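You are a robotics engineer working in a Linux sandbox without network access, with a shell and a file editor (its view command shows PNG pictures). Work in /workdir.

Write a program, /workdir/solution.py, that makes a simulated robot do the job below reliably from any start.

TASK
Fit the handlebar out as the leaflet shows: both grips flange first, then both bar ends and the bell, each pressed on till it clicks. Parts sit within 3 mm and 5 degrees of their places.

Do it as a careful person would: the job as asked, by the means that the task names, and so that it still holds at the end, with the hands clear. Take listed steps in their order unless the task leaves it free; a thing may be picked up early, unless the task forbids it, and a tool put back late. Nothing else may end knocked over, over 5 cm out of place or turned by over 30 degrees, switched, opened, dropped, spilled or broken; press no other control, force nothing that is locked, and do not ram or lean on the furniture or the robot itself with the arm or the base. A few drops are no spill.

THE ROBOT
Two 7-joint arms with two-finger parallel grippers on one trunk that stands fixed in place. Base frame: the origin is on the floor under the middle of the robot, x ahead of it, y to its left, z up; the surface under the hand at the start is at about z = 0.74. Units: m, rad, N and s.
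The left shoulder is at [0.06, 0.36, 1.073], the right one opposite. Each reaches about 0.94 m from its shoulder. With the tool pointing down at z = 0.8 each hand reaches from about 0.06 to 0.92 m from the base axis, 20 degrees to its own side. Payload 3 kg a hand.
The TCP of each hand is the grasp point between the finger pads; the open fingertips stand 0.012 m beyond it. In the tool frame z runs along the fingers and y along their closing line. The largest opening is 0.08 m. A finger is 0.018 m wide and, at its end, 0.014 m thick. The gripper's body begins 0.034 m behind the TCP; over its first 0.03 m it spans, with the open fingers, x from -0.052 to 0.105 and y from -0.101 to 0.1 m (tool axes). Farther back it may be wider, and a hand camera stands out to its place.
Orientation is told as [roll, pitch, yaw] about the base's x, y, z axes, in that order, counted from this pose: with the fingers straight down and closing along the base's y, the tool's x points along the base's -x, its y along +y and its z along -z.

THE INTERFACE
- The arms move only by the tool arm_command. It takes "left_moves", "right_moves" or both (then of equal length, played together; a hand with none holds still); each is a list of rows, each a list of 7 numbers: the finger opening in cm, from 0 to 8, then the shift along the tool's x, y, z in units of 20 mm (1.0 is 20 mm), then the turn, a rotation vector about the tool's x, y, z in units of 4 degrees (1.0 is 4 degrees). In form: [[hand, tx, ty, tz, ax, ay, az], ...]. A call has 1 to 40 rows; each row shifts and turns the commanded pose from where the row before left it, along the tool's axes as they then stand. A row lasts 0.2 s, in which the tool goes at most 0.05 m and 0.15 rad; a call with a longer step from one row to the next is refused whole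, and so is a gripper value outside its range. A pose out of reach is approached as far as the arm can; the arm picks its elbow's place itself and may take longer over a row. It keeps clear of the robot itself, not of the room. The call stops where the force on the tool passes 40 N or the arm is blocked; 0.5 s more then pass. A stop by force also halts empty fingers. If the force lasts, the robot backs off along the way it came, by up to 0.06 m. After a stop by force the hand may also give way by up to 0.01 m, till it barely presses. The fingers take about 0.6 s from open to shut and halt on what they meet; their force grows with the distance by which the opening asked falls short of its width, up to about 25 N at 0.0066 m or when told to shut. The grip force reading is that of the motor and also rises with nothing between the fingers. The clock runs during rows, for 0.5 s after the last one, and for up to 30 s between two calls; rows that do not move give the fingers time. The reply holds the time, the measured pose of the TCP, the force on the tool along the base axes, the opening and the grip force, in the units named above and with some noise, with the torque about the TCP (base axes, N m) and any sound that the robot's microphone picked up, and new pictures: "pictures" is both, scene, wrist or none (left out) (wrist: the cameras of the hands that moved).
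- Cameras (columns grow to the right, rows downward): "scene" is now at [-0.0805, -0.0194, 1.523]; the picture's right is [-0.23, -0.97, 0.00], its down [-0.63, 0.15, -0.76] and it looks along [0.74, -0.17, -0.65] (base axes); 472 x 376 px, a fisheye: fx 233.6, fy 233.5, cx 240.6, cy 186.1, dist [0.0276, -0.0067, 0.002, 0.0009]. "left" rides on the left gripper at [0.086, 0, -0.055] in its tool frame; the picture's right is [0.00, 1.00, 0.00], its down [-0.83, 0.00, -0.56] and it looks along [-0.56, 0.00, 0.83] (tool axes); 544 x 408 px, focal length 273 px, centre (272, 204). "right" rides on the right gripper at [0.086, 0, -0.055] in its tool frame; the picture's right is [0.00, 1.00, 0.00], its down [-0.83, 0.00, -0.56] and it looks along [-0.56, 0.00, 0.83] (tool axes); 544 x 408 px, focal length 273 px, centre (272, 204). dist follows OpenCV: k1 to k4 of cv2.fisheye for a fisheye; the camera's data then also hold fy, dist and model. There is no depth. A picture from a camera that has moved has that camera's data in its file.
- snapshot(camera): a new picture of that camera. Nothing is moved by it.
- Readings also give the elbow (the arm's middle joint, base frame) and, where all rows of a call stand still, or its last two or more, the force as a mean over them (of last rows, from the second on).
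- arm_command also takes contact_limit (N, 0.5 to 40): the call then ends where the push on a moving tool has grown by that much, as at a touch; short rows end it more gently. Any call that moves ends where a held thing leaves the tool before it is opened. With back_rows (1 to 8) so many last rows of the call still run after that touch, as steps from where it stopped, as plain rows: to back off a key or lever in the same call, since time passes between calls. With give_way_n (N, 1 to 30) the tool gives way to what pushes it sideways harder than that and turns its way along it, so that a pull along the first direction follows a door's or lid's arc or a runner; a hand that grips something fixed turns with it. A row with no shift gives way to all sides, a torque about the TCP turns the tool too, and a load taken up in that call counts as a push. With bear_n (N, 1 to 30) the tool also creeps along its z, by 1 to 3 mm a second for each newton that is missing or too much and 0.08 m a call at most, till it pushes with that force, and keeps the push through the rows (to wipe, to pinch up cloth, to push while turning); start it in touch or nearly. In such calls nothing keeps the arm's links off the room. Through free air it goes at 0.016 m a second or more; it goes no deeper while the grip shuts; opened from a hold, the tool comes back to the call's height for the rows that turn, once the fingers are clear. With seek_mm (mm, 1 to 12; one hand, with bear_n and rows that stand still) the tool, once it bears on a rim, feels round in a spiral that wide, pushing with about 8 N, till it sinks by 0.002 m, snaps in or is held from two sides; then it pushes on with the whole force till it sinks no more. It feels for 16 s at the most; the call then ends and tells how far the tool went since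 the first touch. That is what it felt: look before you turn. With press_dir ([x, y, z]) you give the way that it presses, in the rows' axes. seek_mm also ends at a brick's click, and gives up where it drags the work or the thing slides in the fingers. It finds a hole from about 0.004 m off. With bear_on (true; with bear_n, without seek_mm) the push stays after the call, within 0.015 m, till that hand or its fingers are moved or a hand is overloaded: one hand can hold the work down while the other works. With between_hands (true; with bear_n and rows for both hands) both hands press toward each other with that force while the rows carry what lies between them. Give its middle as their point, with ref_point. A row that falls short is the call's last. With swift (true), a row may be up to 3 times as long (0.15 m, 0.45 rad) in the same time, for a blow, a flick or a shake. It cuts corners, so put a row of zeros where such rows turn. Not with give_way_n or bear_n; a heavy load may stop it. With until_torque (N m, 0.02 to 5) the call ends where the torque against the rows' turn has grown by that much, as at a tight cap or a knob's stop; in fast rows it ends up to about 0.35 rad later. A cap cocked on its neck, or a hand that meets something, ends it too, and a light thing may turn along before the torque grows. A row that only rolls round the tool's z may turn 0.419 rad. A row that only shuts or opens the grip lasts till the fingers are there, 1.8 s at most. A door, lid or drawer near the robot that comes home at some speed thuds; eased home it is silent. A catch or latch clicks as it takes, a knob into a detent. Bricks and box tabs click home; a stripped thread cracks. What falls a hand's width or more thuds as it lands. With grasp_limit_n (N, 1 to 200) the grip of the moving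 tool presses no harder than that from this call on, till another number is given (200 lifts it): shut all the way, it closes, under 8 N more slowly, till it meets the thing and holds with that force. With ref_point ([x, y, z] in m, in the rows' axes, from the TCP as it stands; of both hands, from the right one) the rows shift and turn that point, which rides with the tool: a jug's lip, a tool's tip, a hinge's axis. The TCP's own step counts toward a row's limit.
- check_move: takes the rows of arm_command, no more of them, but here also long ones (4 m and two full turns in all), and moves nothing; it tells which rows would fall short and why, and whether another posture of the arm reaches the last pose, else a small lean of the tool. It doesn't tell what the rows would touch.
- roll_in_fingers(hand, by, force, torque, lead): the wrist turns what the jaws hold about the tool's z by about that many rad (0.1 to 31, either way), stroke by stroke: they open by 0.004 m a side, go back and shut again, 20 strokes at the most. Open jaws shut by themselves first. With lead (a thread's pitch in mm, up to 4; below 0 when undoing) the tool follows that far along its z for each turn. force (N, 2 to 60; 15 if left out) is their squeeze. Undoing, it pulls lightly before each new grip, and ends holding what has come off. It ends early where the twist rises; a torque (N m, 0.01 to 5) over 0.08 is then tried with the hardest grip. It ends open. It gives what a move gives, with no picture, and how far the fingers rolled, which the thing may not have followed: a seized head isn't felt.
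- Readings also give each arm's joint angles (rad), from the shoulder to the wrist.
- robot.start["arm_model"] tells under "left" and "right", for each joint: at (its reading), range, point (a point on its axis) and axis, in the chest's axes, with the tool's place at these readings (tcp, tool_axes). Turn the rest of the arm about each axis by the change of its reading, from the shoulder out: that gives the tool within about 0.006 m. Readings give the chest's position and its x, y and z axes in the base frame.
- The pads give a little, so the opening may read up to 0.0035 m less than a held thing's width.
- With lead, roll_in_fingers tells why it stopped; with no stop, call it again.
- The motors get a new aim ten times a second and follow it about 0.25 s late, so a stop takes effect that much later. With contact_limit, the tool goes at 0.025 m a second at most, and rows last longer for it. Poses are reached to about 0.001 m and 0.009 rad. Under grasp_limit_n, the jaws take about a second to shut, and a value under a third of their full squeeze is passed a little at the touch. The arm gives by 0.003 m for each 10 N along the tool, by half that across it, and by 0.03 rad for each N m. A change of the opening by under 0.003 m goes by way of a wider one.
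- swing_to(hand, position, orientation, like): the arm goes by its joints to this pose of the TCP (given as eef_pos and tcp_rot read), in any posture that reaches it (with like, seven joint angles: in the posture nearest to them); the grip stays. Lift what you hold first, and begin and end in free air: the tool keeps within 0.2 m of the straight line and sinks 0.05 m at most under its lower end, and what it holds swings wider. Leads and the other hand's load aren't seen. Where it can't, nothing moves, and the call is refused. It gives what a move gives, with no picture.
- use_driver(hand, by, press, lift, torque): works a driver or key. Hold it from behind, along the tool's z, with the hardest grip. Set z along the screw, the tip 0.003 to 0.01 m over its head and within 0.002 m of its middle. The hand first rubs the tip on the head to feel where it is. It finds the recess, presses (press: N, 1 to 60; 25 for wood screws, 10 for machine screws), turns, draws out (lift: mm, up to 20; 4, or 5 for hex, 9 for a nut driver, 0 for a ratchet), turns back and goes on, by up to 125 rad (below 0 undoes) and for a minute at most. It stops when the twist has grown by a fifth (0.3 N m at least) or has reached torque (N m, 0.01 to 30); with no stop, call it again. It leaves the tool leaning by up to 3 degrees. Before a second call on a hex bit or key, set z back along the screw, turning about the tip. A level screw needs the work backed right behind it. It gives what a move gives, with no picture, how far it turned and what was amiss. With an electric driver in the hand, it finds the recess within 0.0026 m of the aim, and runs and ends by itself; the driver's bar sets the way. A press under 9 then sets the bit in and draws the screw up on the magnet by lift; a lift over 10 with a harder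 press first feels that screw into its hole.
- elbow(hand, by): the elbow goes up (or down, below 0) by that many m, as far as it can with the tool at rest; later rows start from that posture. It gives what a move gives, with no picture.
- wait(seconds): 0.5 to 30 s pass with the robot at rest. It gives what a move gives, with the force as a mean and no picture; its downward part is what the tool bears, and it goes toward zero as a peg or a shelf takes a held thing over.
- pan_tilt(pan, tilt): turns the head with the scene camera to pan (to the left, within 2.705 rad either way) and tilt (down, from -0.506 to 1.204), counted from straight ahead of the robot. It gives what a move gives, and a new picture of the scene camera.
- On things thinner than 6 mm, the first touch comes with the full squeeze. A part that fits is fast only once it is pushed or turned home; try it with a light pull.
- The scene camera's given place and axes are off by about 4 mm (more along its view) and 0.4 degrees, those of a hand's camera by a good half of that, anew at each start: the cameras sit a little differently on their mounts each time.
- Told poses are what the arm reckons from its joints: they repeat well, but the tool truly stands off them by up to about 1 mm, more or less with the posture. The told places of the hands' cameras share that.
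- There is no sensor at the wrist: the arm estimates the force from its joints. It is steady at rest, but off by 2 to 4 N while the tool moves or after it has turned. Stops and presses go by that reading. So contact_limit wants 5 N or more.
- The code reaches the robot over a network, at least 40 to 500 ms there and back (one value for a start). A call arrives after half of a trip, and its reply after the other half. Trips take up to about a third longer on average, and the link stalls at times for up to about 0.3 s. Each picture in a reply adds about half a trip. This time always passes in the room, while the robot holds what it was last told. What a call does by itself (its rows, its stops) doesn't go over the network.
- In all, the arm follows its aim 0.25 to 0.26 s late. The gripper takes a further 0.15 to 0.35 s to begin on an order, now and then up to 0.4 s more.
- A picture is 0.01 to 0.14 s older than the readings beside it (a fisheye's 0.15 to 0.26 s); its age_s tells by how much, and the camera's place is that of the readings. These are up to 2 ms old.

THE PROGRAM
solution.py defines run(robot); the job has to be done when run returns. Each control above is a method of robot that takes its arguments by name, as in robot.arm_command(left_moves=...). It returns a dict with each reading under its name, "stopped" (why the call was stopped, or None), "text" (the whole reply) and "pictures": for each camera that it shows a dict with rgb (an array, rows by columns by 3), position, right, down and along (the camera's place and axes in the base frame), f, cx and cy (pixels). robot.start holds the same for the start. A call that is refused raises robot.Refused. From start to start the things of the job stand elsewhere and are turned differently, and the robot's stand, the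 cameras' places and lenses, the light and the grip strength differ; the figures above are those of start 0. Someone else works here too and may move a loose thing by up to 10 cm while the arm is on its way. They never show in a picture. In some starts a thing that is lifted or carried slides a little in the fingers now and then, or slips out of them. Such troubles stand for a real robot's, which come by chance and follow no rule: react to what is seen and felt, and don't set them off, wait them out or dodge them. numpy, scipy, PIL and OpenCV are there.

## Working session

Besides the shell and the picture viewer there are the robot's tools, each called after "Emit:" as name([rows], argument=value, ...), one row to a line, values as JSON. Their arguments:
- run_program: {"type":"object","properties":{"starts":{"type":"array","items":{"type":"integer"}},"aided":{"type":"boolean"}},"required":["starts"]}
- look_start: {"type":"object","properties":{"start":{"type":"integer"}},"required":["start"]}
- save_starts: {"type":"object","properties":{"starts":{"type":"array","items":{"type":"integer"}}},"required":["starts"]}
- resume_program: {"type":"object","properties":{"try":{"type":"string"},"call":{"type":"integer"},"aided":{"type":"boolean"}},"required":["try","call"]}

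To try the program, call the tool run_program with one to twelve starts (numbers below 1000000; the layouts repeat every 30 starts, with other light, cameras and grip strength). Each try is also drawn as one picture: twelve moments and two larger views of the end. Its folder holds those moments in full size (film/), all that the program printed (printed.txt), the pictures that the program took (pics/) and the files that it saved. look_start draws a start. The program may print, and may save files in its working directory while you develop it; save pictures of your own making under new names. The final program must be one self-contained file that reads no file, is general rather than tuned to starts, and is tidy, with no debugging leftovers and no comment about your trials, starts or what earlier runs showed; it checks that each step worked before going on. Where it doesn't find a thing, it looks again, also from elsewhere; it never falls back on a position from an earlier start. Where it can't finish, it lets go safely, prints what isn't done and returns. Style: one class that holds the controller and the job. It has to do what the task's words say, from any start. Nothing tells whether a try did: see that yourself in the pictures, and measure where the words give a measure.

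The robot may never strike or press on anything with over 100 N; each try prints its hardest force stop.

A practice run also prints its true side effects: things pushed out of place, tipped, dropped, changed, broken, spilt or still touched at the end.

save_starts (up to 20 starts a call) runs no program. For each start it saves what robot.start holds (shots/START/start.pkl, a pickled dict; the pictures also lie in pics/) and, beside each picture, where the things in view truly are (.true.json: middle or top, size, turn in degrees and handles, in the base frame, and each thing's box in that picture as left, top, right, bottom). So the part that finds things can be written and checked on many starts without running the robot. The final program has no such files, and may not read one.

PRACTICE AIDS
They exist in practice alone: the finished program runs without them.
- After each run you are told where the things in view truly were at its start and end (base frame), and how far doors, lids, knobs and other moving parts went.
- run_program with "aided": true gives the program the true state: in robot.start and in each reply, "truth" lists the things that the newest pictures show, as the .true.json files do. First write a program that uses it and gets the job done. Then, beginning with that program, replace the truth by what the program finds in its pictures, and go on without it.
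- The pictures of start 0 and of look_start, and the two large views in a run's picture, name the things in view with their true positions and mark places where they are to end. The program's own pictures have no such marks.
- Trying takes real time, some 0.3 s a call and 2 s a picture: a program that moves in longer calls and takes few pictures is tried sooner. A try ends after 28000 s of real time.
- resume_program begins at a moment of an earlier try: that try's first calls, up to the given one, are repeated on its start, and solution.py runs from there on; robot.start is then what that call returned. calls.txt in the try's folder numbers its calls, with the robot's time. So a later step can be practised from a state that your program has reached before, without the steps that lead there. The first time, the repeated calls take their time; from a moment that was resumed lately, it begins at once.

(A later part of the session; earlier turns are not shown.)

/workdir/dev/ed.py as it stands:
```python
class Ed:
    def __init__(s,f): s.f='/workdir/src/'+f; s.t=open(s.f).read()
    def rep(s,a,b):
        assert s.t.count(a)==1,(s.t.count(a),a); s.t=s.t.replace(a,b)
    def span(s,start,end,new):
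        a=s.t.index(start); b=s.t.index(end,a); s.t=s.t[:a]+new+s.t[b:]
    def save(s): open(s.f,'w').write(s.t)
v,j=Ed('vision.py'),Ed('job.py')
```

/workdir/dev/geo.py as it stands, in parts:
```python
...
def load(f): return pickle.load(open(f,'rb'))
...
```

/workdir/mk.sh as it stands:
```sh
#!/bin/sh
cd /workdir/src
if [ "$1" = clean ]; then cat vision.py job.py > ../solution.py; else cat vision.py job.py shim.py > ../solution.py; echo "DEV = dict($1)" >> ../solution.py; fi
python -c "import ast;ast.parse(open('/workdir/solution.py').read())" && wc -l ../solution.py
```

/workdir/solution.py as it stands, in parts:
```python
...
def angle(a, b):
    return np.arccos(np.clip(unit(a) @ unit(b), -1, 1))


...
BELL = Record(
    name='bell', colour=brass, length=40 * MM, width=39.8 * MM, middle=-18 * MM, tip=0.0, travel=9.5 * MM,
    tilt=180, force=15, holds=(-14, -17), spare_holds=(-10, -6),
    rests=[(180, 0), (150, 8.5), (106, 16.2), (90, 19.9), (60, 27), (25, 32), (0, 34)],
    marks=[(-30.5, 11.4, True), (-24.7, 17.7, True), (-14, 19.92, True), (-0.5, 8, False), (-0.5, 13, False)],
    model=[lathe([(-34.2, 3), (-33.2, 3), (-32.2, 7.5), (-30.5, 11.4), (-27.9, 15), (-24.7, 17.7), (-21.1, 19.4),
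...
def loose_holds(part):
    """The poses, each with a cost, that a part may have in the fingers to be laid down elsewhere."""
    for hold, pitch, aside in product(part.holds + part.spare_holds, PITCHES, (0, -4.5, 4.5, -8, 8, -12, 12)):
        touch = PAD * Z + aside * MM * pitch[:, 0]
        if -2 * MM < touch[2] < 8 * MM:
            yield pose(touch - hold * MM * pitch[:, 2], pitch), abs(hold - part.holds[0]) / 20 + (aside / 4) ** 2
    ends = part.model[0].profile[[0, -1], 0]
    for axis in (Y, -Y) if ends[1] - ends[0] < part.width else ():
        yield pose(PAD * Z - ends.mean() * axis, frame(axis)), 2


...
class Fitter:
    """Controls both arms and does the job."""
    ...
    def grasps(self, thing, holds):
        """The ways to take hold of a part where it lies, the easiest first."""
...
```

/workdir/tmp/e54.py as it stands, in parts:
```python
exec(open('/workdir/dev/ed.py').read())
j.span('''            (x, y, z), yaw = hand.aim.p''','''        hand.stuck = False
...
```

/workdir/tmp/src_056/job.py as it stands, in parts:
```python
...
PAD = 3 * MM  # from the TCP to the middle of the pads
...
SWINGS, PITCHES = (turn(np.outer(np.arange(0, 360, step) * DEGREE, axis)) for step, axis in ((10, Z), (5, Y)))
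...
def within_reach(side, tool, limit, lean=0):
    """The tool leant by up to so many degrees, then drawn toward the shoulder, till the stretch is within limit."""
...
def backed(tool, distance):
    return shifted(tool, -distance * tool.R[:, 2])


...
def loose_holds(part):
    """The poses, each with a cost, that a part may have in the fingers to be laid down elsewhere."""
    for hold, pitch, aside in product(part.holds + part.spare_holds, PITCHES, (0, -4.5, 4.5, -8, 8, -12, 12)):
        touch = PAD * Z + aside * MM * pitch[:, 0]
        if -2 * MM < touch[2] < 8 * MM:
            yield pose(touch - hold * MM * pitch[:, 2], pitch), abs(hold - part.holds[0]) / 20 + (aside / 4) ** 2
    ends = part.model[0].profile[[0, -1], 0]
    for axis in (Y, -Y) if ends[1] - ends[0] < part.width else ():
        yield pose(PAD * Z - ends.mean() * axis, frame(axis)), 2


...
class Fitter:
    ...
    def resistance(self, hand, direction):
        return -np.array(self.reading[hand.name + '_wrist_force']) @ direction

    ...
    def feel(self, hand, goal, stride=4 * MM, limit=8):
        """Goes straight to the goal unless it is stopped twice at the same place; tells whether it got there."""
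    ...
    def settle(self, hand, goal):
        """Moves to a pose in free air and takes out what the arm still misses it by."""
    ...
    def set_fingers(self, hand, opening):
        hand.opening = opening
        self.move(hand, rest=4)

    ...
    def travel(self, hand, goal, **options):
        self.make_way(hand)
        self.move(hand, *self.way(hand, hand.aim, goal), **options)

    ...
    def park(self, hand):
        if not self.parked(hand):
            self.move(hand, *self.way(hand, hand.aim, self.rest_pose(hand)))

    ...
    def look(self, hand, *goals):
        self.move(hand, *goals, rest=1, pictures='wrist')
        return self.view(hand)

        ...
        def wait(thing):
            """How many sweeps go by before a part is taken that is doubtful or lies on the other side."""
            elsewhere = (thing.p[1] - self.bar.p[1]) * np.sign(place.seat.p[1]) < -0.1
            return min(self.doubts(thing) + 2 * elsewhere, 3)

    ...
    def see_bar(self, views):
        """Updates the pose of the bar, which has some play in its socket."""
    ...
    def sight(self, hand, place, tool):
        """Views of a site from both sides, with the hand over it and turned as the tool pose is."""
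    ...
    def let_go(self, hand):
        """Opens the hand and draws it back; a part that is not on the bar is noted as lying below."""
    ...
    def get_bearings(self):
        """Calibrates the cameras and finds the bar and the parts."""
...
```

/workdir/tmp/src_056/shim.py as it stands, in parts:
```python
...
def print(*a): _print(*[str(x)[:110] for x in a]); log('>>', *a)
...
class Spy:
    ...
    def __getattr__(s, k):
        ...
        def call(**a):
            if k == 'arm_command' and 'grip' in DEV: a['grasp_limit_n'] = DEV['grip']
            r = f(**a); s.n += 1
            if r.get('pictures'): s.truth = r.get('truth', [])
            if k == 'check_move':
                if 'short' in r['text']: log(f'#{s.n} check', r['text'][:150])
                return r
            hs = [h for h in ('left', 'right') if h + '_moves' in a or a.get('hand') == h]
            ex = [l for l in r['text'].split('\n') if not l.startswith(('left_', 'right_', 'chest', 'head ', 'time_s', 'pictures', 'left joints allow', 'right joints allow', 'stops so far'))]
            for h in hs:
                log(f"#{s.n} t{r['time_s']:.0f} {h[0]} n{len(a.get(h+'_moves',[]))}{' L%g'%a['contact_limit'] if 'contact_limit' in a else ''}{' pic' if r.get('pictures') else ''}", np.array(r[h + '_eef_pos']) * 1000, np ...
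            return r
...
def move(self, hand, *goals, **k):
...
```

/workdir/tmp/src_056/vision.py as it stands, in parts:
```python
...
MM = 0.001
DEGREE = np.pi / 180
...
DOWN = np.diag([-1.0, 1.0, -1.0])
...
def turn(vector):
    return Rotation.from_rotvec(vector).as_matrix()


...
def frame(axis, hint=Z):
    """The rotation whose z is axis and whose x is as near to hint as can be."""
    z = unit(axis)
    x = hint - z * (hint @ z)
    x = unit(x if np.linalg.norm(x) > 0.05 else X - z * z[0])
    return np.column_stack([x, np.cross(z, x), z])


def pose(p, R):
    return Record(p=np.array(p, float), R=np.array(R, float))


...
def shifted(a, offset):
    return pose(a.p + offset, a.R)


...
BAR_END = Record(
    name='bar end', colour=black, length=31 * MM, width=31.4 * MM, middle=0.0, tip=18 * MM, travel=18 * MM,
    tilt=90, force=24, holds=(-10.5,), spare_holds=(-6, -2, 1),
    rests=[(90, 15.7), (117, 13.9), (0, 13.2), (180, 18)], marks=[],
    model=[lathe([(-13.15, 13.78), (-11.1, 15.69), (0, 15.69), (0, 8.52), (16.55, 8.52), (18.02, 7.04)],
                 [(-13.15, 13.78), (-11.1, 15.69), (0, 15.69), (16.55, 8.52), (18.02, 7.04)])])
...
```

```bash
cd /workdir; python - <<'EOF'
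import cv2,numpy as np,glob,json,os
ref=cv2.imread('runs/056_start343/pics/055_right.png',0)[350:408,200:345].astype(np.float32)
ims=[]
for d in sorted(glob.glob('runs/057_*')):
    for p in sorted(glob.glob(d+'/pics/*.png'))[3:]:
        a=cv2.imread(p); g=cv2.cvtColor(a,cv2.COLOR_BGR2HSV)
        # shut fingers: dark pads at the centre, grey shanks beside the centre line
        pad=g[295:320,258:286,2].mean(); sh=g[345:365,[236,240,304,308]]
        if pad<55 and sh[...,2].mean()>70 and sh[...,1].mean()<70:
            j=json.load(open(p[:-4]+'.json'))
            b=cv2.resize(a,(256,192),interpolation=cv2.INTER_AREA); cv2.putText(b,d[-3:]+' '+os.path.basename(p)[:3]+' z%.0f'%(j['position'][2]*1000),(4,16),0,0.5,(0,255,255),2); ims.append(b)
print(len(ims)); ims=ims[:20]
while len(ims)%5: ims.append(ims[0]*0)
cv2.imwrite('tmp/m057.png',np.vstack([np.hstack(ims[i:i+5]) for i in range(0,len(ims),5)]))
EOF
```

```text
17
```

View /workdir/tmp/m057.png

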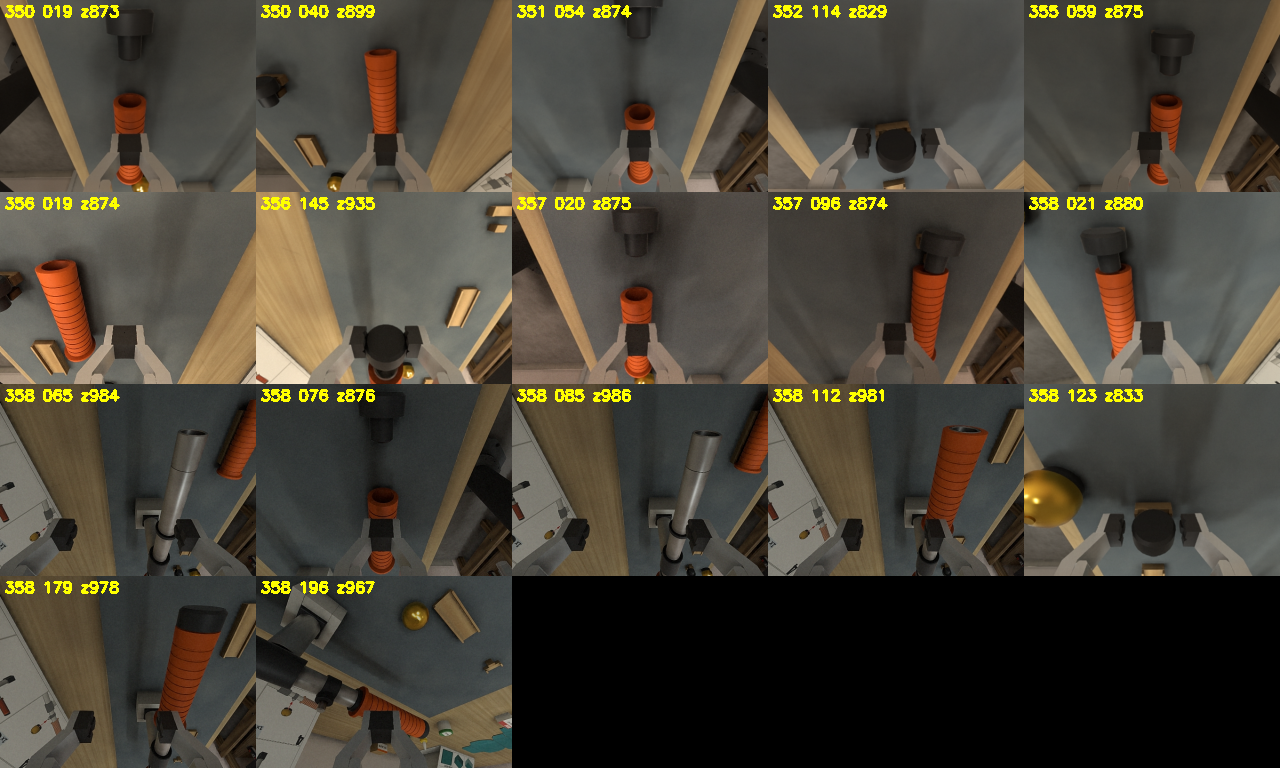

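Emit:
run_program(starts=[360,361,362,363,364,365,366,367,368,369])

```text
start 360: the program ran to its end; ended at 337 s after 145 calls; force stops 0; side effects: none; picture: runs/058_start360/film.png
truly, at the start (base frame, m): orange handlebar grip middle [0.486, 0.15, 0.775], turned -80.0 degrees; black bar end middle [0.486, 0.297, 0.775], turned -90.0 degrees; orange handlebar grip middle [0.486, -0.19, 0.775], turned -100.0 degrees; black bar end middle [0.486, -0.337, 0.775], turned -90.0 degrees; brass bell middle [0.417, 0.04, 0.768], turned 69.0 degrees; silver handlebar middle [0.626, -0.02, 0.828], turned -90.0 degrees; handlebar kit board middle [0.566, -0.02, 0.766], turned -90.0 degrees
truly, at the end (base frame, m): orange handlebar grip middle [0.625, 0.132, 0.877], turned 178.0 degrees; orange handlebar grip middle [0.626, -0.172, 0.877], turned 1.0 degrees; black bar end middle [0.627, -0.229, 0.877], turned 1.0 degrees; brass bell middle [0.626, 0.036, 0.911], turned 96.0 degrees; white axle bolt pack middle [0.546, 0.65, 0.751], turned -86.0 degrees
All five parts are on.

start 361: the program ran to its end; ended at 360 s after 158 calls; force stops 0; side effects: none; picture: runs/058_start361/film.png
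truly, at the start (base frame, m): orange handlebar grip middle [0.486, 0.2, 0.775], turned -73.0 degrees; black bar end middle [0.486, 0.347, 0.775], turned -90.0 degrees; orange handlebar grip middle [0.486, -0.14, 0.775], turned -106.0 degrees; black bar end middle [0.486, -0.287, 0.775], turned -90.0 degrees; brass bell middle [0.566, 0.339, 0.768], turned 174.0 degrees; silver handlebar middle [0.626, 0.03, 0.828], turned -90.0 degrees; handlebar kit board middle [0.566, 0.03, 0.766], turned -90.0 degrees; grease pot middle [0.726, -0.505, 0.762], turned -100.0 degrees
truly, at the end (base frame, m): orange handlebar grip middle [0.626, 0.182, 0.877], turned 9.0 degrees; orange handlebar grip middle [0.626, -0.122, 0.877], turned 0.0 degrees; black bar end middle [0.626, -0.18, 0.877], turned 1.0 degrees; brass bell middle [0.626, 0.086, 0.911], turned -176.0 degrees; white axle bolt pack middle [0.546, 0.7, 0.751], turned -86.0 degrees; grease pot middle [0.726, -0.505, 0.762], turned -100.0 degrees
bell: the bell does not lie where it did
All five parts are on.

start 362: the program ran to its end; ended at 377 s after 160 calls; force stops 0; side effects: none; picture: runs/058_start362/film.png
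truly, at the start (base frame, m): orange handlebar grip middle [0.586, 0.2, 0.775], turned -76.0 degrees; black bar end middle [0.586, 0.347, 0.775], turned -90.0 degrees; orange handlebar grip middle [0.586, -0.14, 0.775], turned -104.0 degrees; black bar end middle [0.586, -0.287, 0.775], turned -90.0 degrees; brass bell middle [0.602, 0.068, 0.768], turned 84.0 degrees; silver handlebar middle [0.726, 0.03, 0.828], turned -90.0 degrees; handlebar kit board middle [0.666, 0.03, 0.766], turned -90.0 degrees
truly, at the end (base frame, m): orange handlebar grip middle [0.726, 0.182, 0.877], turned 175.0 degrees; orange handlebar grip middle [0.727, -0.122, 0.877], turned 0.0 degrees; black bar end middle [0.727, -0.18, 0.877], turned -21.0 degrees; brass bell middle [0.726, 0.086, 0.911], turned 75.0 degrees
right grip: the grip has slipped out of the fingers
All five parts are on.

start 363: the program ran to its end; ended at 481 s after 195 calls; force stops 0; side effects: none; picture: runs/058_start363/film.png
truly, at the start (base frame, m): orange handlebar grip middle [0.586, 0.2, 0.775], turned -79.0 degrees; black bar end middle [0.586, 0.348, 0.775], turned -90.0 degrees; orange handlebar grip middle [0.586, -0.14, 0.775], turned -101.0 degrees; black bar end middle [0.586, -0.287, 0.775], turned -90.0 degrees; brass bell middle [0.534, 0.058, 0.768], turned -41.0 degrees; silver handlebar middle [0.726, 0.03, 0.828], turned -90.0 degrees
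truly, at the end (base frame, m): orange handlebar grip middle [0.727, 0.182, 0.877], turned 174.0 degrees; orange handlebar grip middle [0.726, -0.122, 0.877], turned 180.0 degrees; black bar end middle [0.725, -0.18, 0.877], turned -179.0 degrees; brass bell middle [0.727, 0.086, 0.911], turned -27.0 degrees
left grip: the grip has slipped out of the fingers
left grip: the grip has slipped out of the fingers
bell: the bell does not lie where it did
All five parts are on.

start 364: the program ran to its end; ended at 427 s after 164 calls; force stops 0; side effects: none; picture: runs/058_start364/film.png
truly, at the start (base frame, m): orange handlebar grip middle [0.636, 0.1, 0.775], turned -74.0 degrees; black bar end middle [0.636, 0.247, 0.775], turned -90.0 degrees; orange handlebar grip middle [0.636, -0.24, 0.775], turned -105.0 degrees; black bar end middle [0.636, -0.387, 0.775], turned -90.0 degrees; brass bell middle [0.699, 0.134, 0.768], turned -40.0 degrees; silver handlebar middle [0.776, -0.07, 0.828], turned -90.0 degrees
truly, at the end (base frame, m): orange handlebar grip middle [0.776, 0.082, 0.877], turned 180.0 degrees; orange handlebar grip middle [0.776, -0.222, 0.877], turned 179.0 degrees; black bar end middle [0.776, -0.279, 0.877], turned 6.0 degrees; brass bell middle [0.776, -0.014, 0.911], turned -21.0 degrees
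bell: the bell has slipped out of the fingers
All five parts are on.

start 365: the program ran to its end; ended at 336 s after 144 calls; force stops 0; side effects: none; picture: runs/058_start365/film.png
truly, at the start (base frame, m): orange handlebar grip middle [0.486, 0.15, 0.775], turned -74.0 degrees; black bar end middle [0.486, 0.298, 0.775], turned -90.0 degrees; orange handlebar grip middle [0.486, -0.19, 0.775], turned -105.0 degrees; black bar end middle [0.486, -0.337, 0.775], turned -90.0 degrees; brass bell middle [0.557, 0.159, 0.768], turned 25.0 degrees; silver handlebar middle [0.626, -0.02, 0.828], turned -90.0 degrees
truly, at the end (base frame, m): orange handlebar grip middle [0.626, 0.132, 0.877], turned 139.0 degrees; orange handlebar grip middle [0.626, -0.172, 0.877], turned 0.0 degrees; black bar end middle [0.626, -0.231, 0.877], turned 1.0 degrees; brass bell middle [0.626, 0.036, 0.911], turned -55.0 degrees; white axle bolt pack middle [0.546, 0.65, 0.751], turned -86.0 degrees
All five parts are on.

start 366: the program ran to its end; ended at 320 s after 146 calls; force stops 0; side effects: none; picture: runs/058_start366/film.png
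truly, at the start (base frame, m): orange handlebar grip middle [0.586, 0.15, 0.775], turned -74.0 degrees; black bar end middle [0.586, 0.297, 0.775], turned -90.0 degrees; orange handlebar grip middle [0.586, -0.19, 0.775], turned -106.0 degrees; black bar end middle [0.586, -0.337, 0.775], turned -90.0 degrees; brass bell middle [0.663, 0.257, 0.768], turned -167.0 degrees; silver handlebar middle [0.726, -0.02, 0.828], turned -90.0 degrees; handlebar kit board middle [0.666, -0.02, 0.766], turned -90.0 degrees
truly, at the end (base frame, m): orange handlebar grip middle [0.726, 0.132, 0.877], turned 177.0 degrees; orange handlebar grip middle [0.726, -0.172, 0.877], turned 1.0 degrees; black bar end middle [0.726, -0.229, 0.877], turned 130.0 degrees; brass bell middle [0.726, 0.036, 0.911], turned 173.0 degrees
All five parts are on.

start 367: the program ran to its end; ended at 371 s after 158 calls; force stops 0; side effects: none; picture: runs/058_start367/film.png
truly, at the start (base frame, m): orange handlebar grip middle [0.636, 0.2, 0.775], turned -74.0 degrees; black bar end middle [0.636, 0.347, 0.775], turned -90.0 degrees; orange handlebar grip middle [0.636, -0.14, 0.775], turned -105.0 degrees; black bar end middle [0.636, -0.287, 0.775], turned -90.0 degrees; brass bell middle [0.691, 0.235, 0.768], turned 6.0 degrees
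truly, at the end (base frame, m): orange handlebar grip middle [0.776, 0.182, 0.877], turned 5.0 degrees; orange handlebar grip middle [0.775, -0.122, 0.877], turned 180.0 degrees; black bar end middle [0.775, -0.179, 0.877], turned 3.0 degrees; brass bell middle [0.775, 0.086, 0.911], turned -51.0 degrees
bell: the bell does not lie where it did
All five parts are on.

start 368: the program ran to its end; ended at 391 s after 173 calls; force stops 0; side effects: none; picture: runs/058_start368/film.png
truly, at the start (base frame, m): orange handlebar grip middle [0.536, 0.25, 0.775], turned -74.0 degrees; black bar end middle [0.536, 0.397, 0.775], turned -90.0 degrees; orange handlebar grip middle [0.536, -0.09, 0.775], turned -106.0 degrees; black bar end middle [0.536, -0.237, 0.775], turned -90.0 degrees; brass bell middle [0.618, 0.229, 0.768], turned 174.0 degrees; silver handlebar middle [0.676, 0.08, 0.828], turned -90.0 degrees; handlebar kit board middle [0.616, 0.08, 0.766], turned -90.0 degrees
truly, at the end (base frame, m): orange handlebar grip middle [0.676, 0.232, 0.877], turned 4.0 degrees; orange handlebar grip middle [0.677, -0.072, 0.877], turned -180.0 degrees; black bar end middle [0.677, -0.13, 0.877], turned 1.0 degrees; brass bell middle [0.676, 0.136, 0.911], turned 45.0 degrees
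bell: the bell has slipped out of the fingers
bell: the bell has slipped out of the fingers
All five parts are on.

start 369: the program ran to its end; ended at 295 s after 139 calls; force stops 0; side effects: none; picture: runs/058_start369/film.png
truly, at the start (base frame, m): orange handlebar grip middle [0.486, 0.15, 0.775], turned -73.0 degrees; black bar end middle [0.486, 0.297, 0.775], turned -90.0 degrees; orange handlebar grip middle [0.486, -0.19, 0.775], turned -106.0 degrees; black bar end middle [0.486, -0.337, 0.775], turned -90.0 degrees; brass bell middle [0.584, 0.219, 0.768], turned -29.0 degrees; silver handlebar middle [0.626, -0.02, 0.828], turned -90.0 degrees; handlebar kit board middle [0.566, -0.02, 0.766], turned -90.0 degrees
truly, at the end (base frame, m): orange handlebar grip middle [0.626, 0.132, 0.877], turned 9.0 degrees; orange handlebar grip middle [0.626, -0.172, 0.877], turned 1.0 degrees; black bar end middle [0.626, -0.23, 0.877], turned 83.0 degrees; brass bell middle [0.626, 0.036, 0.911], turned -79.0 degrees; white axle bolt pack middle [0.546, 0.65, 0.751], turned -86.0 degrees
All five parts are on.
```

```bash
cd /workdir; python dev/endcheck.py 057; cp tmp/end.png tmp/end57.png; python dev/endcheck.py 058; cp tmp/end.png tmp/end58.png
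```

```text
(no output)
```

View /workdir/tmp/end57.png

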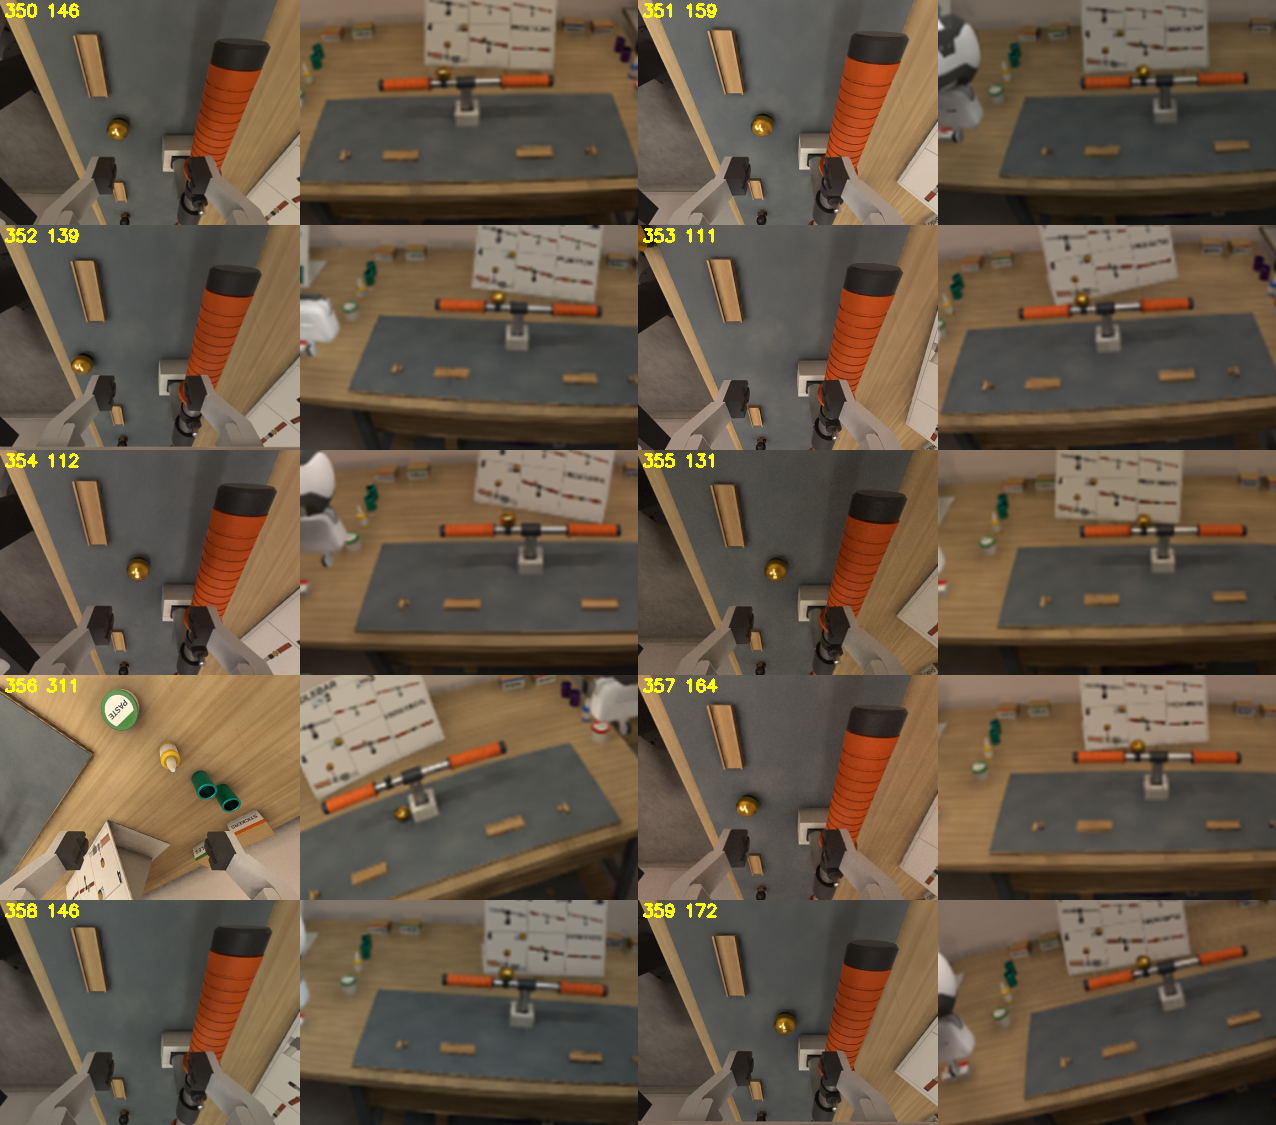

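View /workdir/tmp/end58.png

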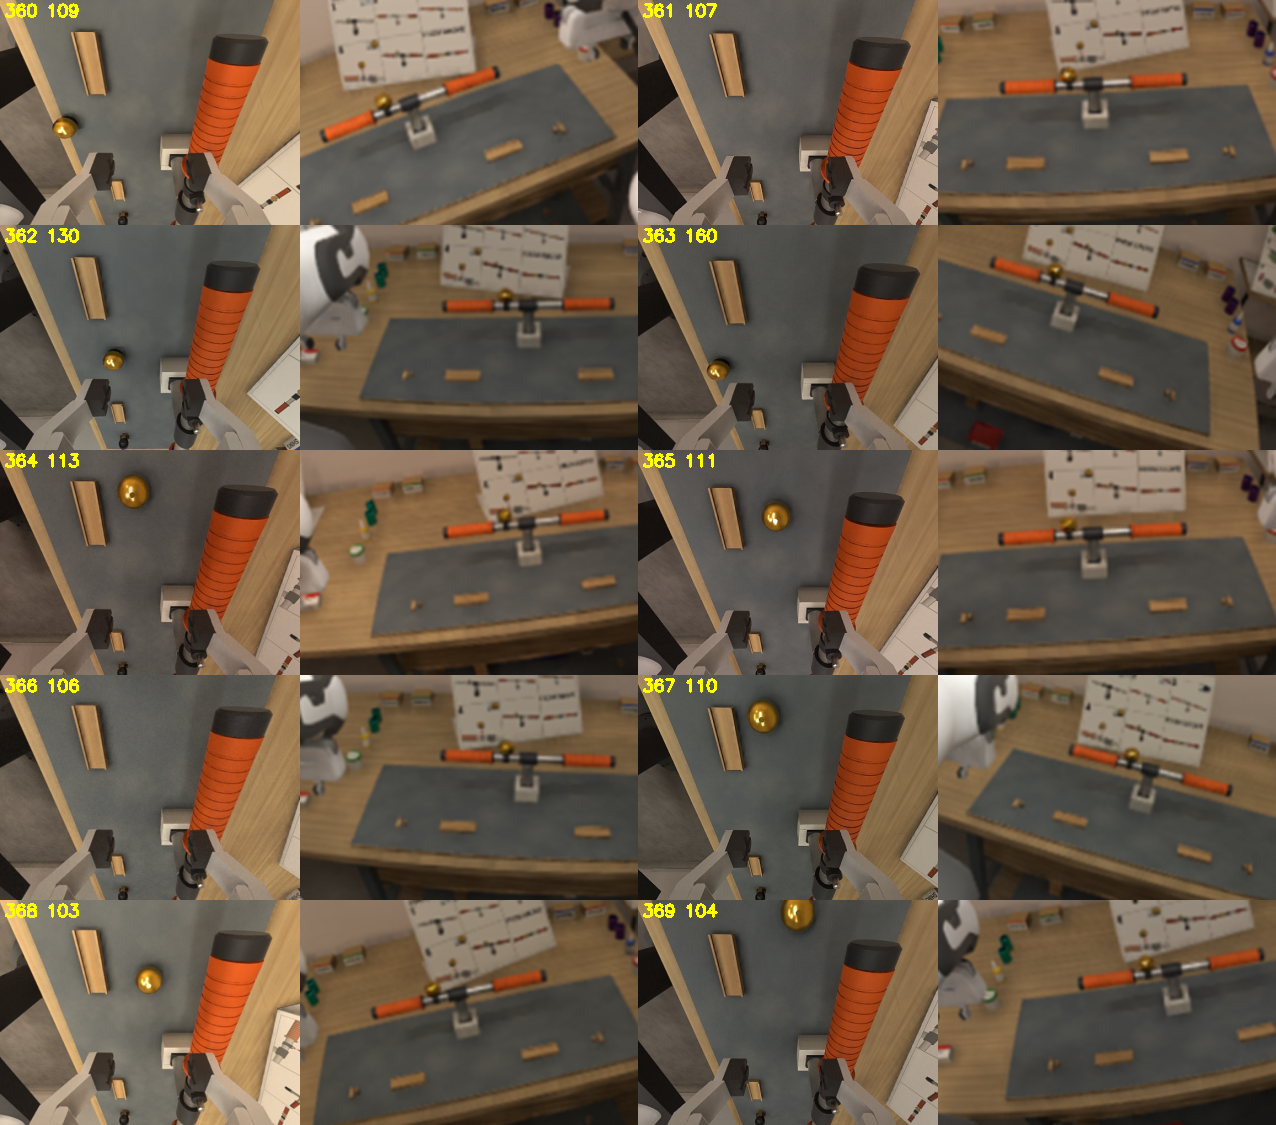

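```bash
cd /workdir; cat >> src/shim.py <<'EOF'
def barlift(F):
    F.get_bearings(); hand = F.hands[1]
    middle = Record(part=BAR_END, seat=pose([0, 0, 0], frame(Y)))
    tool = within_reach(hand.side, pose(F.bar.p + 3 * MM * Z, turn(-90 * DEGREE * hand.side * Z) @ DOWN), 0.69, 30)
    F.see_bar(list(F.sight(hand, middle, tool)))
    tool = pose(F.bar.p - PAD * tool.R[:, 2], tool.R)
    hand.opening = 0.05
    F.travel(hand, backed(tool, 0.04)); F.feel(hand, tool); F.settle(hand, tool); F.look(hand)
    F.robot.wait(seconds=1)
    F.set_fingers(hand, 0.0); hand.docked = True
    for k in range(8):
        F.move(hand, shifted(hand.aim, 1.5 * MM * Z), rest=3)
        if F.resistance(hand, Z) > 12: break
    else:
        F.move(hand, shifted(hand.aim, 50 * MM * Z), stride=0.005, rest=3, pictures='both')
        F.move(hand, shifted(hand.aim, np.array([-0.05, -0.35, 0.05])), stride=0.015, rest=3, pictures='both')
        F.move(hand, rest=30)
        F.move(hand, shifted(tool, 50 * MM * Z), stride=0.015, rest=3, pictures='both')
    F.feel(hand, tool, 2 * MM)
    F.let_go(hand); F.see_bar(list(F.sight(hand, middle, tool))); F.park(hand)
EOF
sed -i "s/^    F.run()/    if DEV.get('barlift'): return barlift(F)\n    F.run()/" src/shim.py; ./mk.sh "done=4,barlift=1"; sed -n '195,215p' runs/057_start356/calls.txt | tr '\n' ';' | sed 's/ s arm_command//g'
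```

```text
1366 ../solution.py
195 586.2;196 592.8;197 594.5;198 596.1;199 598.0;200 604.3;201 607.8;202 611.3;203 614.8;204 622.2;205 625.9;206 632.2;207 634.4;208 637.1;209 643.5;210 647.2;211 661.0;212 663.2;213 665.9;214 673.2;215 675.0;
```

Emit:
resume_program(try="057_start356", call=205, aided=true)

```text
start 356: the program crashed; ended at 707 s after 29 calls; force stops 0; side effects: hb bar tipped; picture: runs/059_start356/film.png
truly, at the start (base frame, m): orange handlebar grip middle [0.486, 0.2, 0.775], turned -74.0 degrees; black bar end middle [0.486, 0.347, 0.775], turned -90.0 degrees; orange handlebar grip middle [0.486, -0.14, 0.775], turned -106.0 degrees; black bar end middle [0.486, -0.287, 0.775], turned -90.0 degrees; brass bell middle [0.566, 0.078, 0.768], turned 28.0 degrees; silver handlebar middle [0.626, 0.03, 0.828], turned -90.0 degrees
truly, at the end (base frame, m): orange handlebar grip middle [0.436, -0.177, 0.774], turned 177.0 degrees; black bar end middle [0.438, -0.119, 0.776], turned 178.0 degrees; orange handlebar grip middle [0.422, -0.48, 0.764], turned -3.0 degrees; brass bell middle [0.627, 0.088, 0.768], turned 29.0 degrees; handlebar kit board middle [0.566, 0.03, 0.766], turned -90.0 degrees; handlebar leaflet middle [0.965, 0.143, 0.873], turned -80.0 degrees; white axle bolt pack middle [0.546, 0.7, 0.751], turned -86.0 degrees
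Traceback (most recent call last):
  File "solution.py", line 1344, in run
    if DEV.get('barlift'): return barlift(F)
                                  ~~~~~~~^^^
  File "solution.py", line 1365, in barlift
    F.let_go(hand); F.see_bar(list(F.sight(hand, middle, tool))); F.park(hand)
                    ~~~~~~~~~^^^^^^^^^^^^^^^^^^^^^^^^^^^^^^^^^^^
  File "solution.py", line 1279, in g
    try: r = f(self, *a, **k)
             ~^^^^^^^^^^^^^^^
  File "solution.py", line 915, in see_bar
    raise Setback('the handlebar is not seen clearly')
RuntimeError: the handlebar is not seen clearly
```

```bash
cd /workdir; cat runs/059_start356/log.txt | cut -c1-220
```

```text
#1 t630 l n17 pic [ 599.1  201.2 1112.3] [-0.5 14.1  0. ] F [-0.3, -4.5, 3.0] g79.9  
#2 t633 r n11 pic [ 599.9 -199.  1112.1] [-0.2 14.  -0.1] F [-0.4, 0.5, -4.3] g79.9  
  = find_bar (1.7s) [625.5  29.9 875.3] [-0.6  0.2 -0.4] s0.82
  = sightings (0.0s) grip:  T grip [626. 182. 877.] t90 | grip [ 625. -122.  877.] t90
  = sightings (0.4s) grip:  T grip [626. 182. 877.] t90 | grip [ 625. -122.  877.] t90
  = sightings (1.8s) bell: [635.1  86.1 751.3] t177.2 y-115.2 s0.53 T bell [627.  88. 768.] t0
  = sightings (0.5s) bell:  T bell [627.  88. 768.] t0
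  = sightings (0.9s) bar end: [ 459.5 -126.4  768.8] t85.9 y-176.1 s0.52 T end [627. 240. 877.] t91 | end [ 625. -180.  877.] t90
  = sightings (0.9s) bar end: [485.9 167.3 769.5] t98.4 y94.1 s0.56 T end [627. 240. 877.] t91 | end [ 625. -180.  877.] t90
  = survey (4.6s) bell [635.1  86.1 751.3] t177.2 y-115.2 s0.53; bar end [ 459.5 -126.4  768.8] t85.9 y-176.1 s0.52; bar end [485.9 167.3 769.5] t98.4 y94.1 s0.56
#3 t642 l n10 [ 397.9  399.1 1048.5] [-0.2 -0.1  0.1] F [1.5, -4.6, 4.3] g79.9  
#4 t646 r n18 pic [570.2  89.5 925.8] [-0.1  0.2 90.1] F [-0.1, 0.8, 0.0] g79.9  
#5 t648 r n5 pic [680.6  90.  925.5] [ 0.   0.2 90.1] F [1.4, -0.3, -0.1] g79.9  
  = see_bar (4.1s) [626.2  29.7 877.5] [-0.1  0.1 -0.2] s0.80 T handlebar [626.  30. 828.] t0
#6 t655 r n8 [626.   29.5 919.9] [-0.1  0.2 90.1] F [1.0, 0.6, -0.7] g50.0  
#7 t658 r n10 L8 [626.8  30.1 880.5] [-0.1  0.2 90.1] F [-1.2, -1.5, 0.4] g50.0  
#8 t658 r n1 [626.8  30.  880.5] [-0.1  0.2 90.1] F [-1.2, -1.9, 0.2] g50.0  
#9 t659 r n1 pic [626.8  30.  880.5] [-0.1  0.2 90.1] F [-1.3, -1.9, 0.4] g50.0  
#11 t663 r n4 [626.7  30.  880.5] [-0.1  0.2 90.1] F [-1.2, -2.4, 0.5] g32.3  
#12 t665 r n4 [626.7  30.  880.5] [-0.1  0.2 90.1] F [-0.6, -1.8, -2.8] g32.3  
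#13 t666 r n4 [626.5  29.5 881.6] [-0.1  0.2 90.1] F [-1.6, -1.0, -4.9] g32.3  
#14 t668 r n4 [626.7  29.5 882.9] [-0.1  0.2 90.1] F [-0.3, -1.1, -5.7] g32.3  
#15 t669 r n4 [627.   29.4 884.6] [-0.1  0.2 90.1] F [-0.7, -0.4, -6.2] g32.3  
#16 t671 r n4 [626.8  29.5 886.1] [-0.1  0.2 90.1] F [-0.6, -1.3, -5.8] g32.3  
#17 t672 r n4 [626.7  29.5 887.6] [-0.1  0.2 90.1] F [-0.4, -0.1, -5.7] g32.3  
#18 t674 r n4 [626.8  29.5 889.1] [-0.1  0.2 90.1] F [0.1, 0.3, -4.5] g32.3  
#19 t675 r n4 [626.8  29.5 890.4] [-0.1  0.2 90.1] F [-0.5, -0.3, -6.3] g32.3  
#20 t679 r n13 pic [626.3  29.4 942.4] [-0.1  0.2 90.1] F [-0.9, -0.7, -7.7] g32.3  
#21 t685 r n27 pic [ 575.9 -320.6  994. ] [-0.1  0.2 90.1] F [-1.4, -1.6, 0.8] g0.0  ['heard: thud, thud']
#22 t686 r n30 [ 575.9 -320.7  993.8] [-0.1  0.2 90.1] F [-1.4, -0.5, 0.5] g0.0 stopped in row 1 (right hand): the held thing left the tool; the commanded pose is now the measured one 
#23 t692 r n27 pic [626.   29.7 930.6] [-0.1  0.2 90.1] F [-2.6, -0.8, -0.3] g0.0  
#24 t698 r n25 L8 [626.1  29.9 880.2] [-0.1  0.2 90.1] F [0.0, 0.4, 0.7] g0.0  
#25 t699 r n1 [626.2  29.8 880.5] [-0.1  0.2 90.1] F [-0.5, -0.2, 0.8] g0.0  
#26 t701 r n4 [626.2  29.8 880.5] [-0.1  0.2 90.1] F [0.9, -1.0, 1.1] g20.1  
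  NEAR -3.1 at 0/3 let_go barlift
#27 t702 r n4 [625.4  29.8 920.6] [-0.1  0.2 90.1] F [2.1, 0.6, -1.3] g20.1  
#28 t705 r n9 pic [570.9  89.2 928.8] [-0.1 -0.1 90. ] F [1.6, 0.2, 0.7] g20.1  
#29 t707 r n5 pic [680.6  89.6 928.6] [ 0.  -0.1 90.1] F [0.7, -1.1, -0.5] g20.1  
  !! see_bar: the handlebar is not seen clearly
```

```bash
cd /workdir; cp tmp/src_056/shim.py src/shim.py; ./mk.sh clean; md5sum solution.py; cat > tmp/zone.py <<'EOF'
import sys,time
src=open('/workdir/solution.py').read()
def make(rep):
    s=src
    for a,b in rep:
        assert a in s; s=s.replace(a,b)
    g={}; exec(s,g); return g
variants={'now':[], 'corner':[("(0, -4.5, 4.5, -8, 8, -12, 12)","(0, -4.5, 4.5, -8, 8, -12, 12, -16, 16, -20, 20)"),("touch[2] < 8 * MM","touch[2] < 15 * MM")]}
for name,rep in variants.items():
    g=make(rep); globals().update(g)
    class R: start={h+k:v for h in('left','right') for k,v in(('_eef_pos',[.4,0,1]),('_tcp_rot',[0,0,0]))}
    for bx in (0.626,0.776):
        for dy in (0.06,0.075,0.15):
            out=[]
            for dx in (-10,-5,0,5,10):
                F=Fitter(R); F.floor=0.752; F.bar=pose([bx,0,0.877],np.eye(3))
                for p in F.sites[:4]: p.done=True
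                th=pose([bx+dx*MM,dy,0.752],frame(-Z)); th.part=BELL; F.loose=[th]; F.hands=F.hands[:1]
                t=time.process_time(); P=F.grasps(th,list(loose_holds(BELL)))
                if P:
                    p=P[0]; touch=p.held.p; ax=p.held.R[:,2]
                    w=min((p.held.p+h*MM*ax for h in (-17,-14,-10.6)),key=lambda q:np.hypot(max(abs(q[0])-.009,0),max(q[2]-.0095,0)))
                    out.append(f"{dx}: c{p.cost:.0f} lean{angle(p.grasp.R[:,2],-Z)/DEGREE*np.sign(p.grasp.R[0,2]):.0f} w({w[0]/MM:.0f},{w[2]/MM:.0f}) {time.process_time()-t:.0f}s")
                else: out.append(f'{dx}: - {time.process_time()-t:.0f}s')
            print(name,bx,dy,' | '.join(out),flush=True)
EOF
timeout 560 python tmp/zone.py
```

```text
1245 ../solution.py
0cf08385f2fad9d48e8a23510f9ca4b7  solution.py
now 0.626 0.06 -10: - 5s | -5: - 5s | 0: - 5s | 5: - 5s | 10: - 5s
now 0.626 0.075 -10: c18 lean35 w(-7,8) 5s | -5: - 5s | 0: - 5s | 5: - 5s | 10: c19 lean-35 w(-7,8) 6s
now 0.626 0.15 -10: c13 lean30 w(-7,7) 6s | -5: c18 lean35 w(-7,8) 6s | 0: c20 lean-35 w(-7,8) 6s | 5: c10 lean-35 w(-7,8) 6s | 10: c7 lean-35 w(-4,6) 6s
now 0.776 0.06 -10: - 4s | -5: - 4s | 0: - 4s | 5: - 4s | 10: - 4s
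now 0.776 0.075 -10: c18 lean35 w(-7,8) 4s | -5: - 4s | 0: - 4s | 5: - 4s | 10: - 4s
now 0.776 0.15 -10: c13 lean30 w(-7,7) 5s | -5: c18 lean35 w(-7,8) 5s | 0: c24 lean35 w(-7,8) 5s | 5: - 4s | 10: - 4s
corner 0.626 0.06 -10: c33 lean35 w(-13,12) 12s | -5: - 12s | 0: c48 lean-30 w(-17,13) 12s | 5: c43 lean-30 w(-17,13) 12s | 10: c31 lean-30 w(-14,11) 12s
corner 0.626 0.075 -10: c18 lean35 w(-10,10) 11s | -5: c21 lean35 w(-10,10) 11s | 0: c32 lean35 w(-13,12) 11s | 5: c22 lean-35 w(-10,10) 12s | 10: c17 lean-35 w(-10,10) 12s
corner 0.626 0.15 -10: c13 lean30 w(-7,7) 12s | -5: c18 lean35 w(-7,8) 12s | 0: c16 lean-35 w(-10,10) 12s | 5: c10 lean-35 w(-7,8) 12s | 10: c7 lean-35 w(-4,6) 11s
corner 0.776 0.06 -10: c33 lean35 w(-13,12) 7s | -5: - 7s | 0: c51 lean35 w(-16,14) 7s | 5: - 6s | 10: - 6s
corner 0.776 0.075 -10: c18 lean35 w(-10,10) 7s | -5: c21 lean35 w(-10,10) 7s | 0: c32 lean35 w(-13,12) 7s | 5: c47 lean35 w(-16,14) 7s | 10: - 7s
corner 0.776 0.15 -10: c13 lean30 w(-7,7) 9s | -5: c18 lean35 w(-7,8) 9s | 0: c24 lean35 w(-7,8) 9s | 5: c30 lean35 w(-10,10) 9s | 10: c44 lean35 w(-13,12) 9s
```

```bash
cd /workdir; cat > tmp/e60.py <<'EOF'
exec(open('/workdir/dev/ed.py').read())
j.rep('''    for hold, pitch, aside in product(part.holds + part.spare_holds, PITCHES, (0, -4.5, 4.5, -8, 8, -12, 12)):
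        touch = PAD * Z + aside * MM * pitch[:, 0]
        if -2 * MM < touch[2] < 8 * MM:
''','''    for hold, pitch, aside in product(part.holds + part.spare_holds, PITCHES, range(-20, 21, 4)):
        touch = PAD * Z + aside * MM * pitch[:, 0]
        if -2 * MM < touch[2] < 15 * MM:
''')
j.save()
EOF
python tmp/e60.py; ./mk.sh "done=4"
```

```text
1345 ../solution.py
```

Emit:
resume_program(try="057_start356", call=205, aided=true)

```text
start 356: the program ran to its end; ended at 1843 s after 233 calls; force stops 0; side effects: none; picture: runs/060_start356/film.png
truly, at the start (base frame, m): orange handlebar grip middle [0.486, 0.2, 0.775], turned -74.0 degrees; black bar end middle [0.486, 0.347, 0.775], turned -90.0 degrees; orange handlebar grip middle [0.486, -0.14, 0.775], turned -106.0 degrees; black bar end middle [0.486, -0.287, 0.775], turned -90.0 degrees; brass bell middle [0.566, 0.078, 0.768], turned 28.0 degrees; silver handlebar middle [0.626, 0.03, 0.828], turned -90.0 degrees
truly, at the end (base frame, m): orange handlebar grip middle [0.626, 0.182, 0.877], turned 180.0 degrees; orange handlebar grip middle [0.625, -0.122, 0.877], turned 176.0 degrees; black bar end middle [0.625, -0.18, 0.877], turned 2.0 degrees; brass bell middle [0.627, 0.088, 0.768], turned 29.0 degrees; grease pot middle [0.726, -0.505, 0.762], turned -100.0 degrees; white axle bolt pack middle [0.546, 0.7, 0.751], turned -86.0 degrees
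bell: there is no way to take hold of the bell
bell: there is no way to take hold of the bell
bell: the hand met something beside the bell
bell: there is no way to take hold of the bell
bell: there is no way to take hold of the bell
bell: there is no way to take hold of the bell
bell: there is no way to take hold of the bell
bell: there is no way to take hold of the bell
bell: there is no way to take hold of the bell
bell: there is no way to take hold of the bell
bell: there is no way to take hold of the bell
bell: there is no way to take hold of the bell
bell: there is no way to take hold of the bell
bell: there is no way to take hold of the bell
Not done: bell
```

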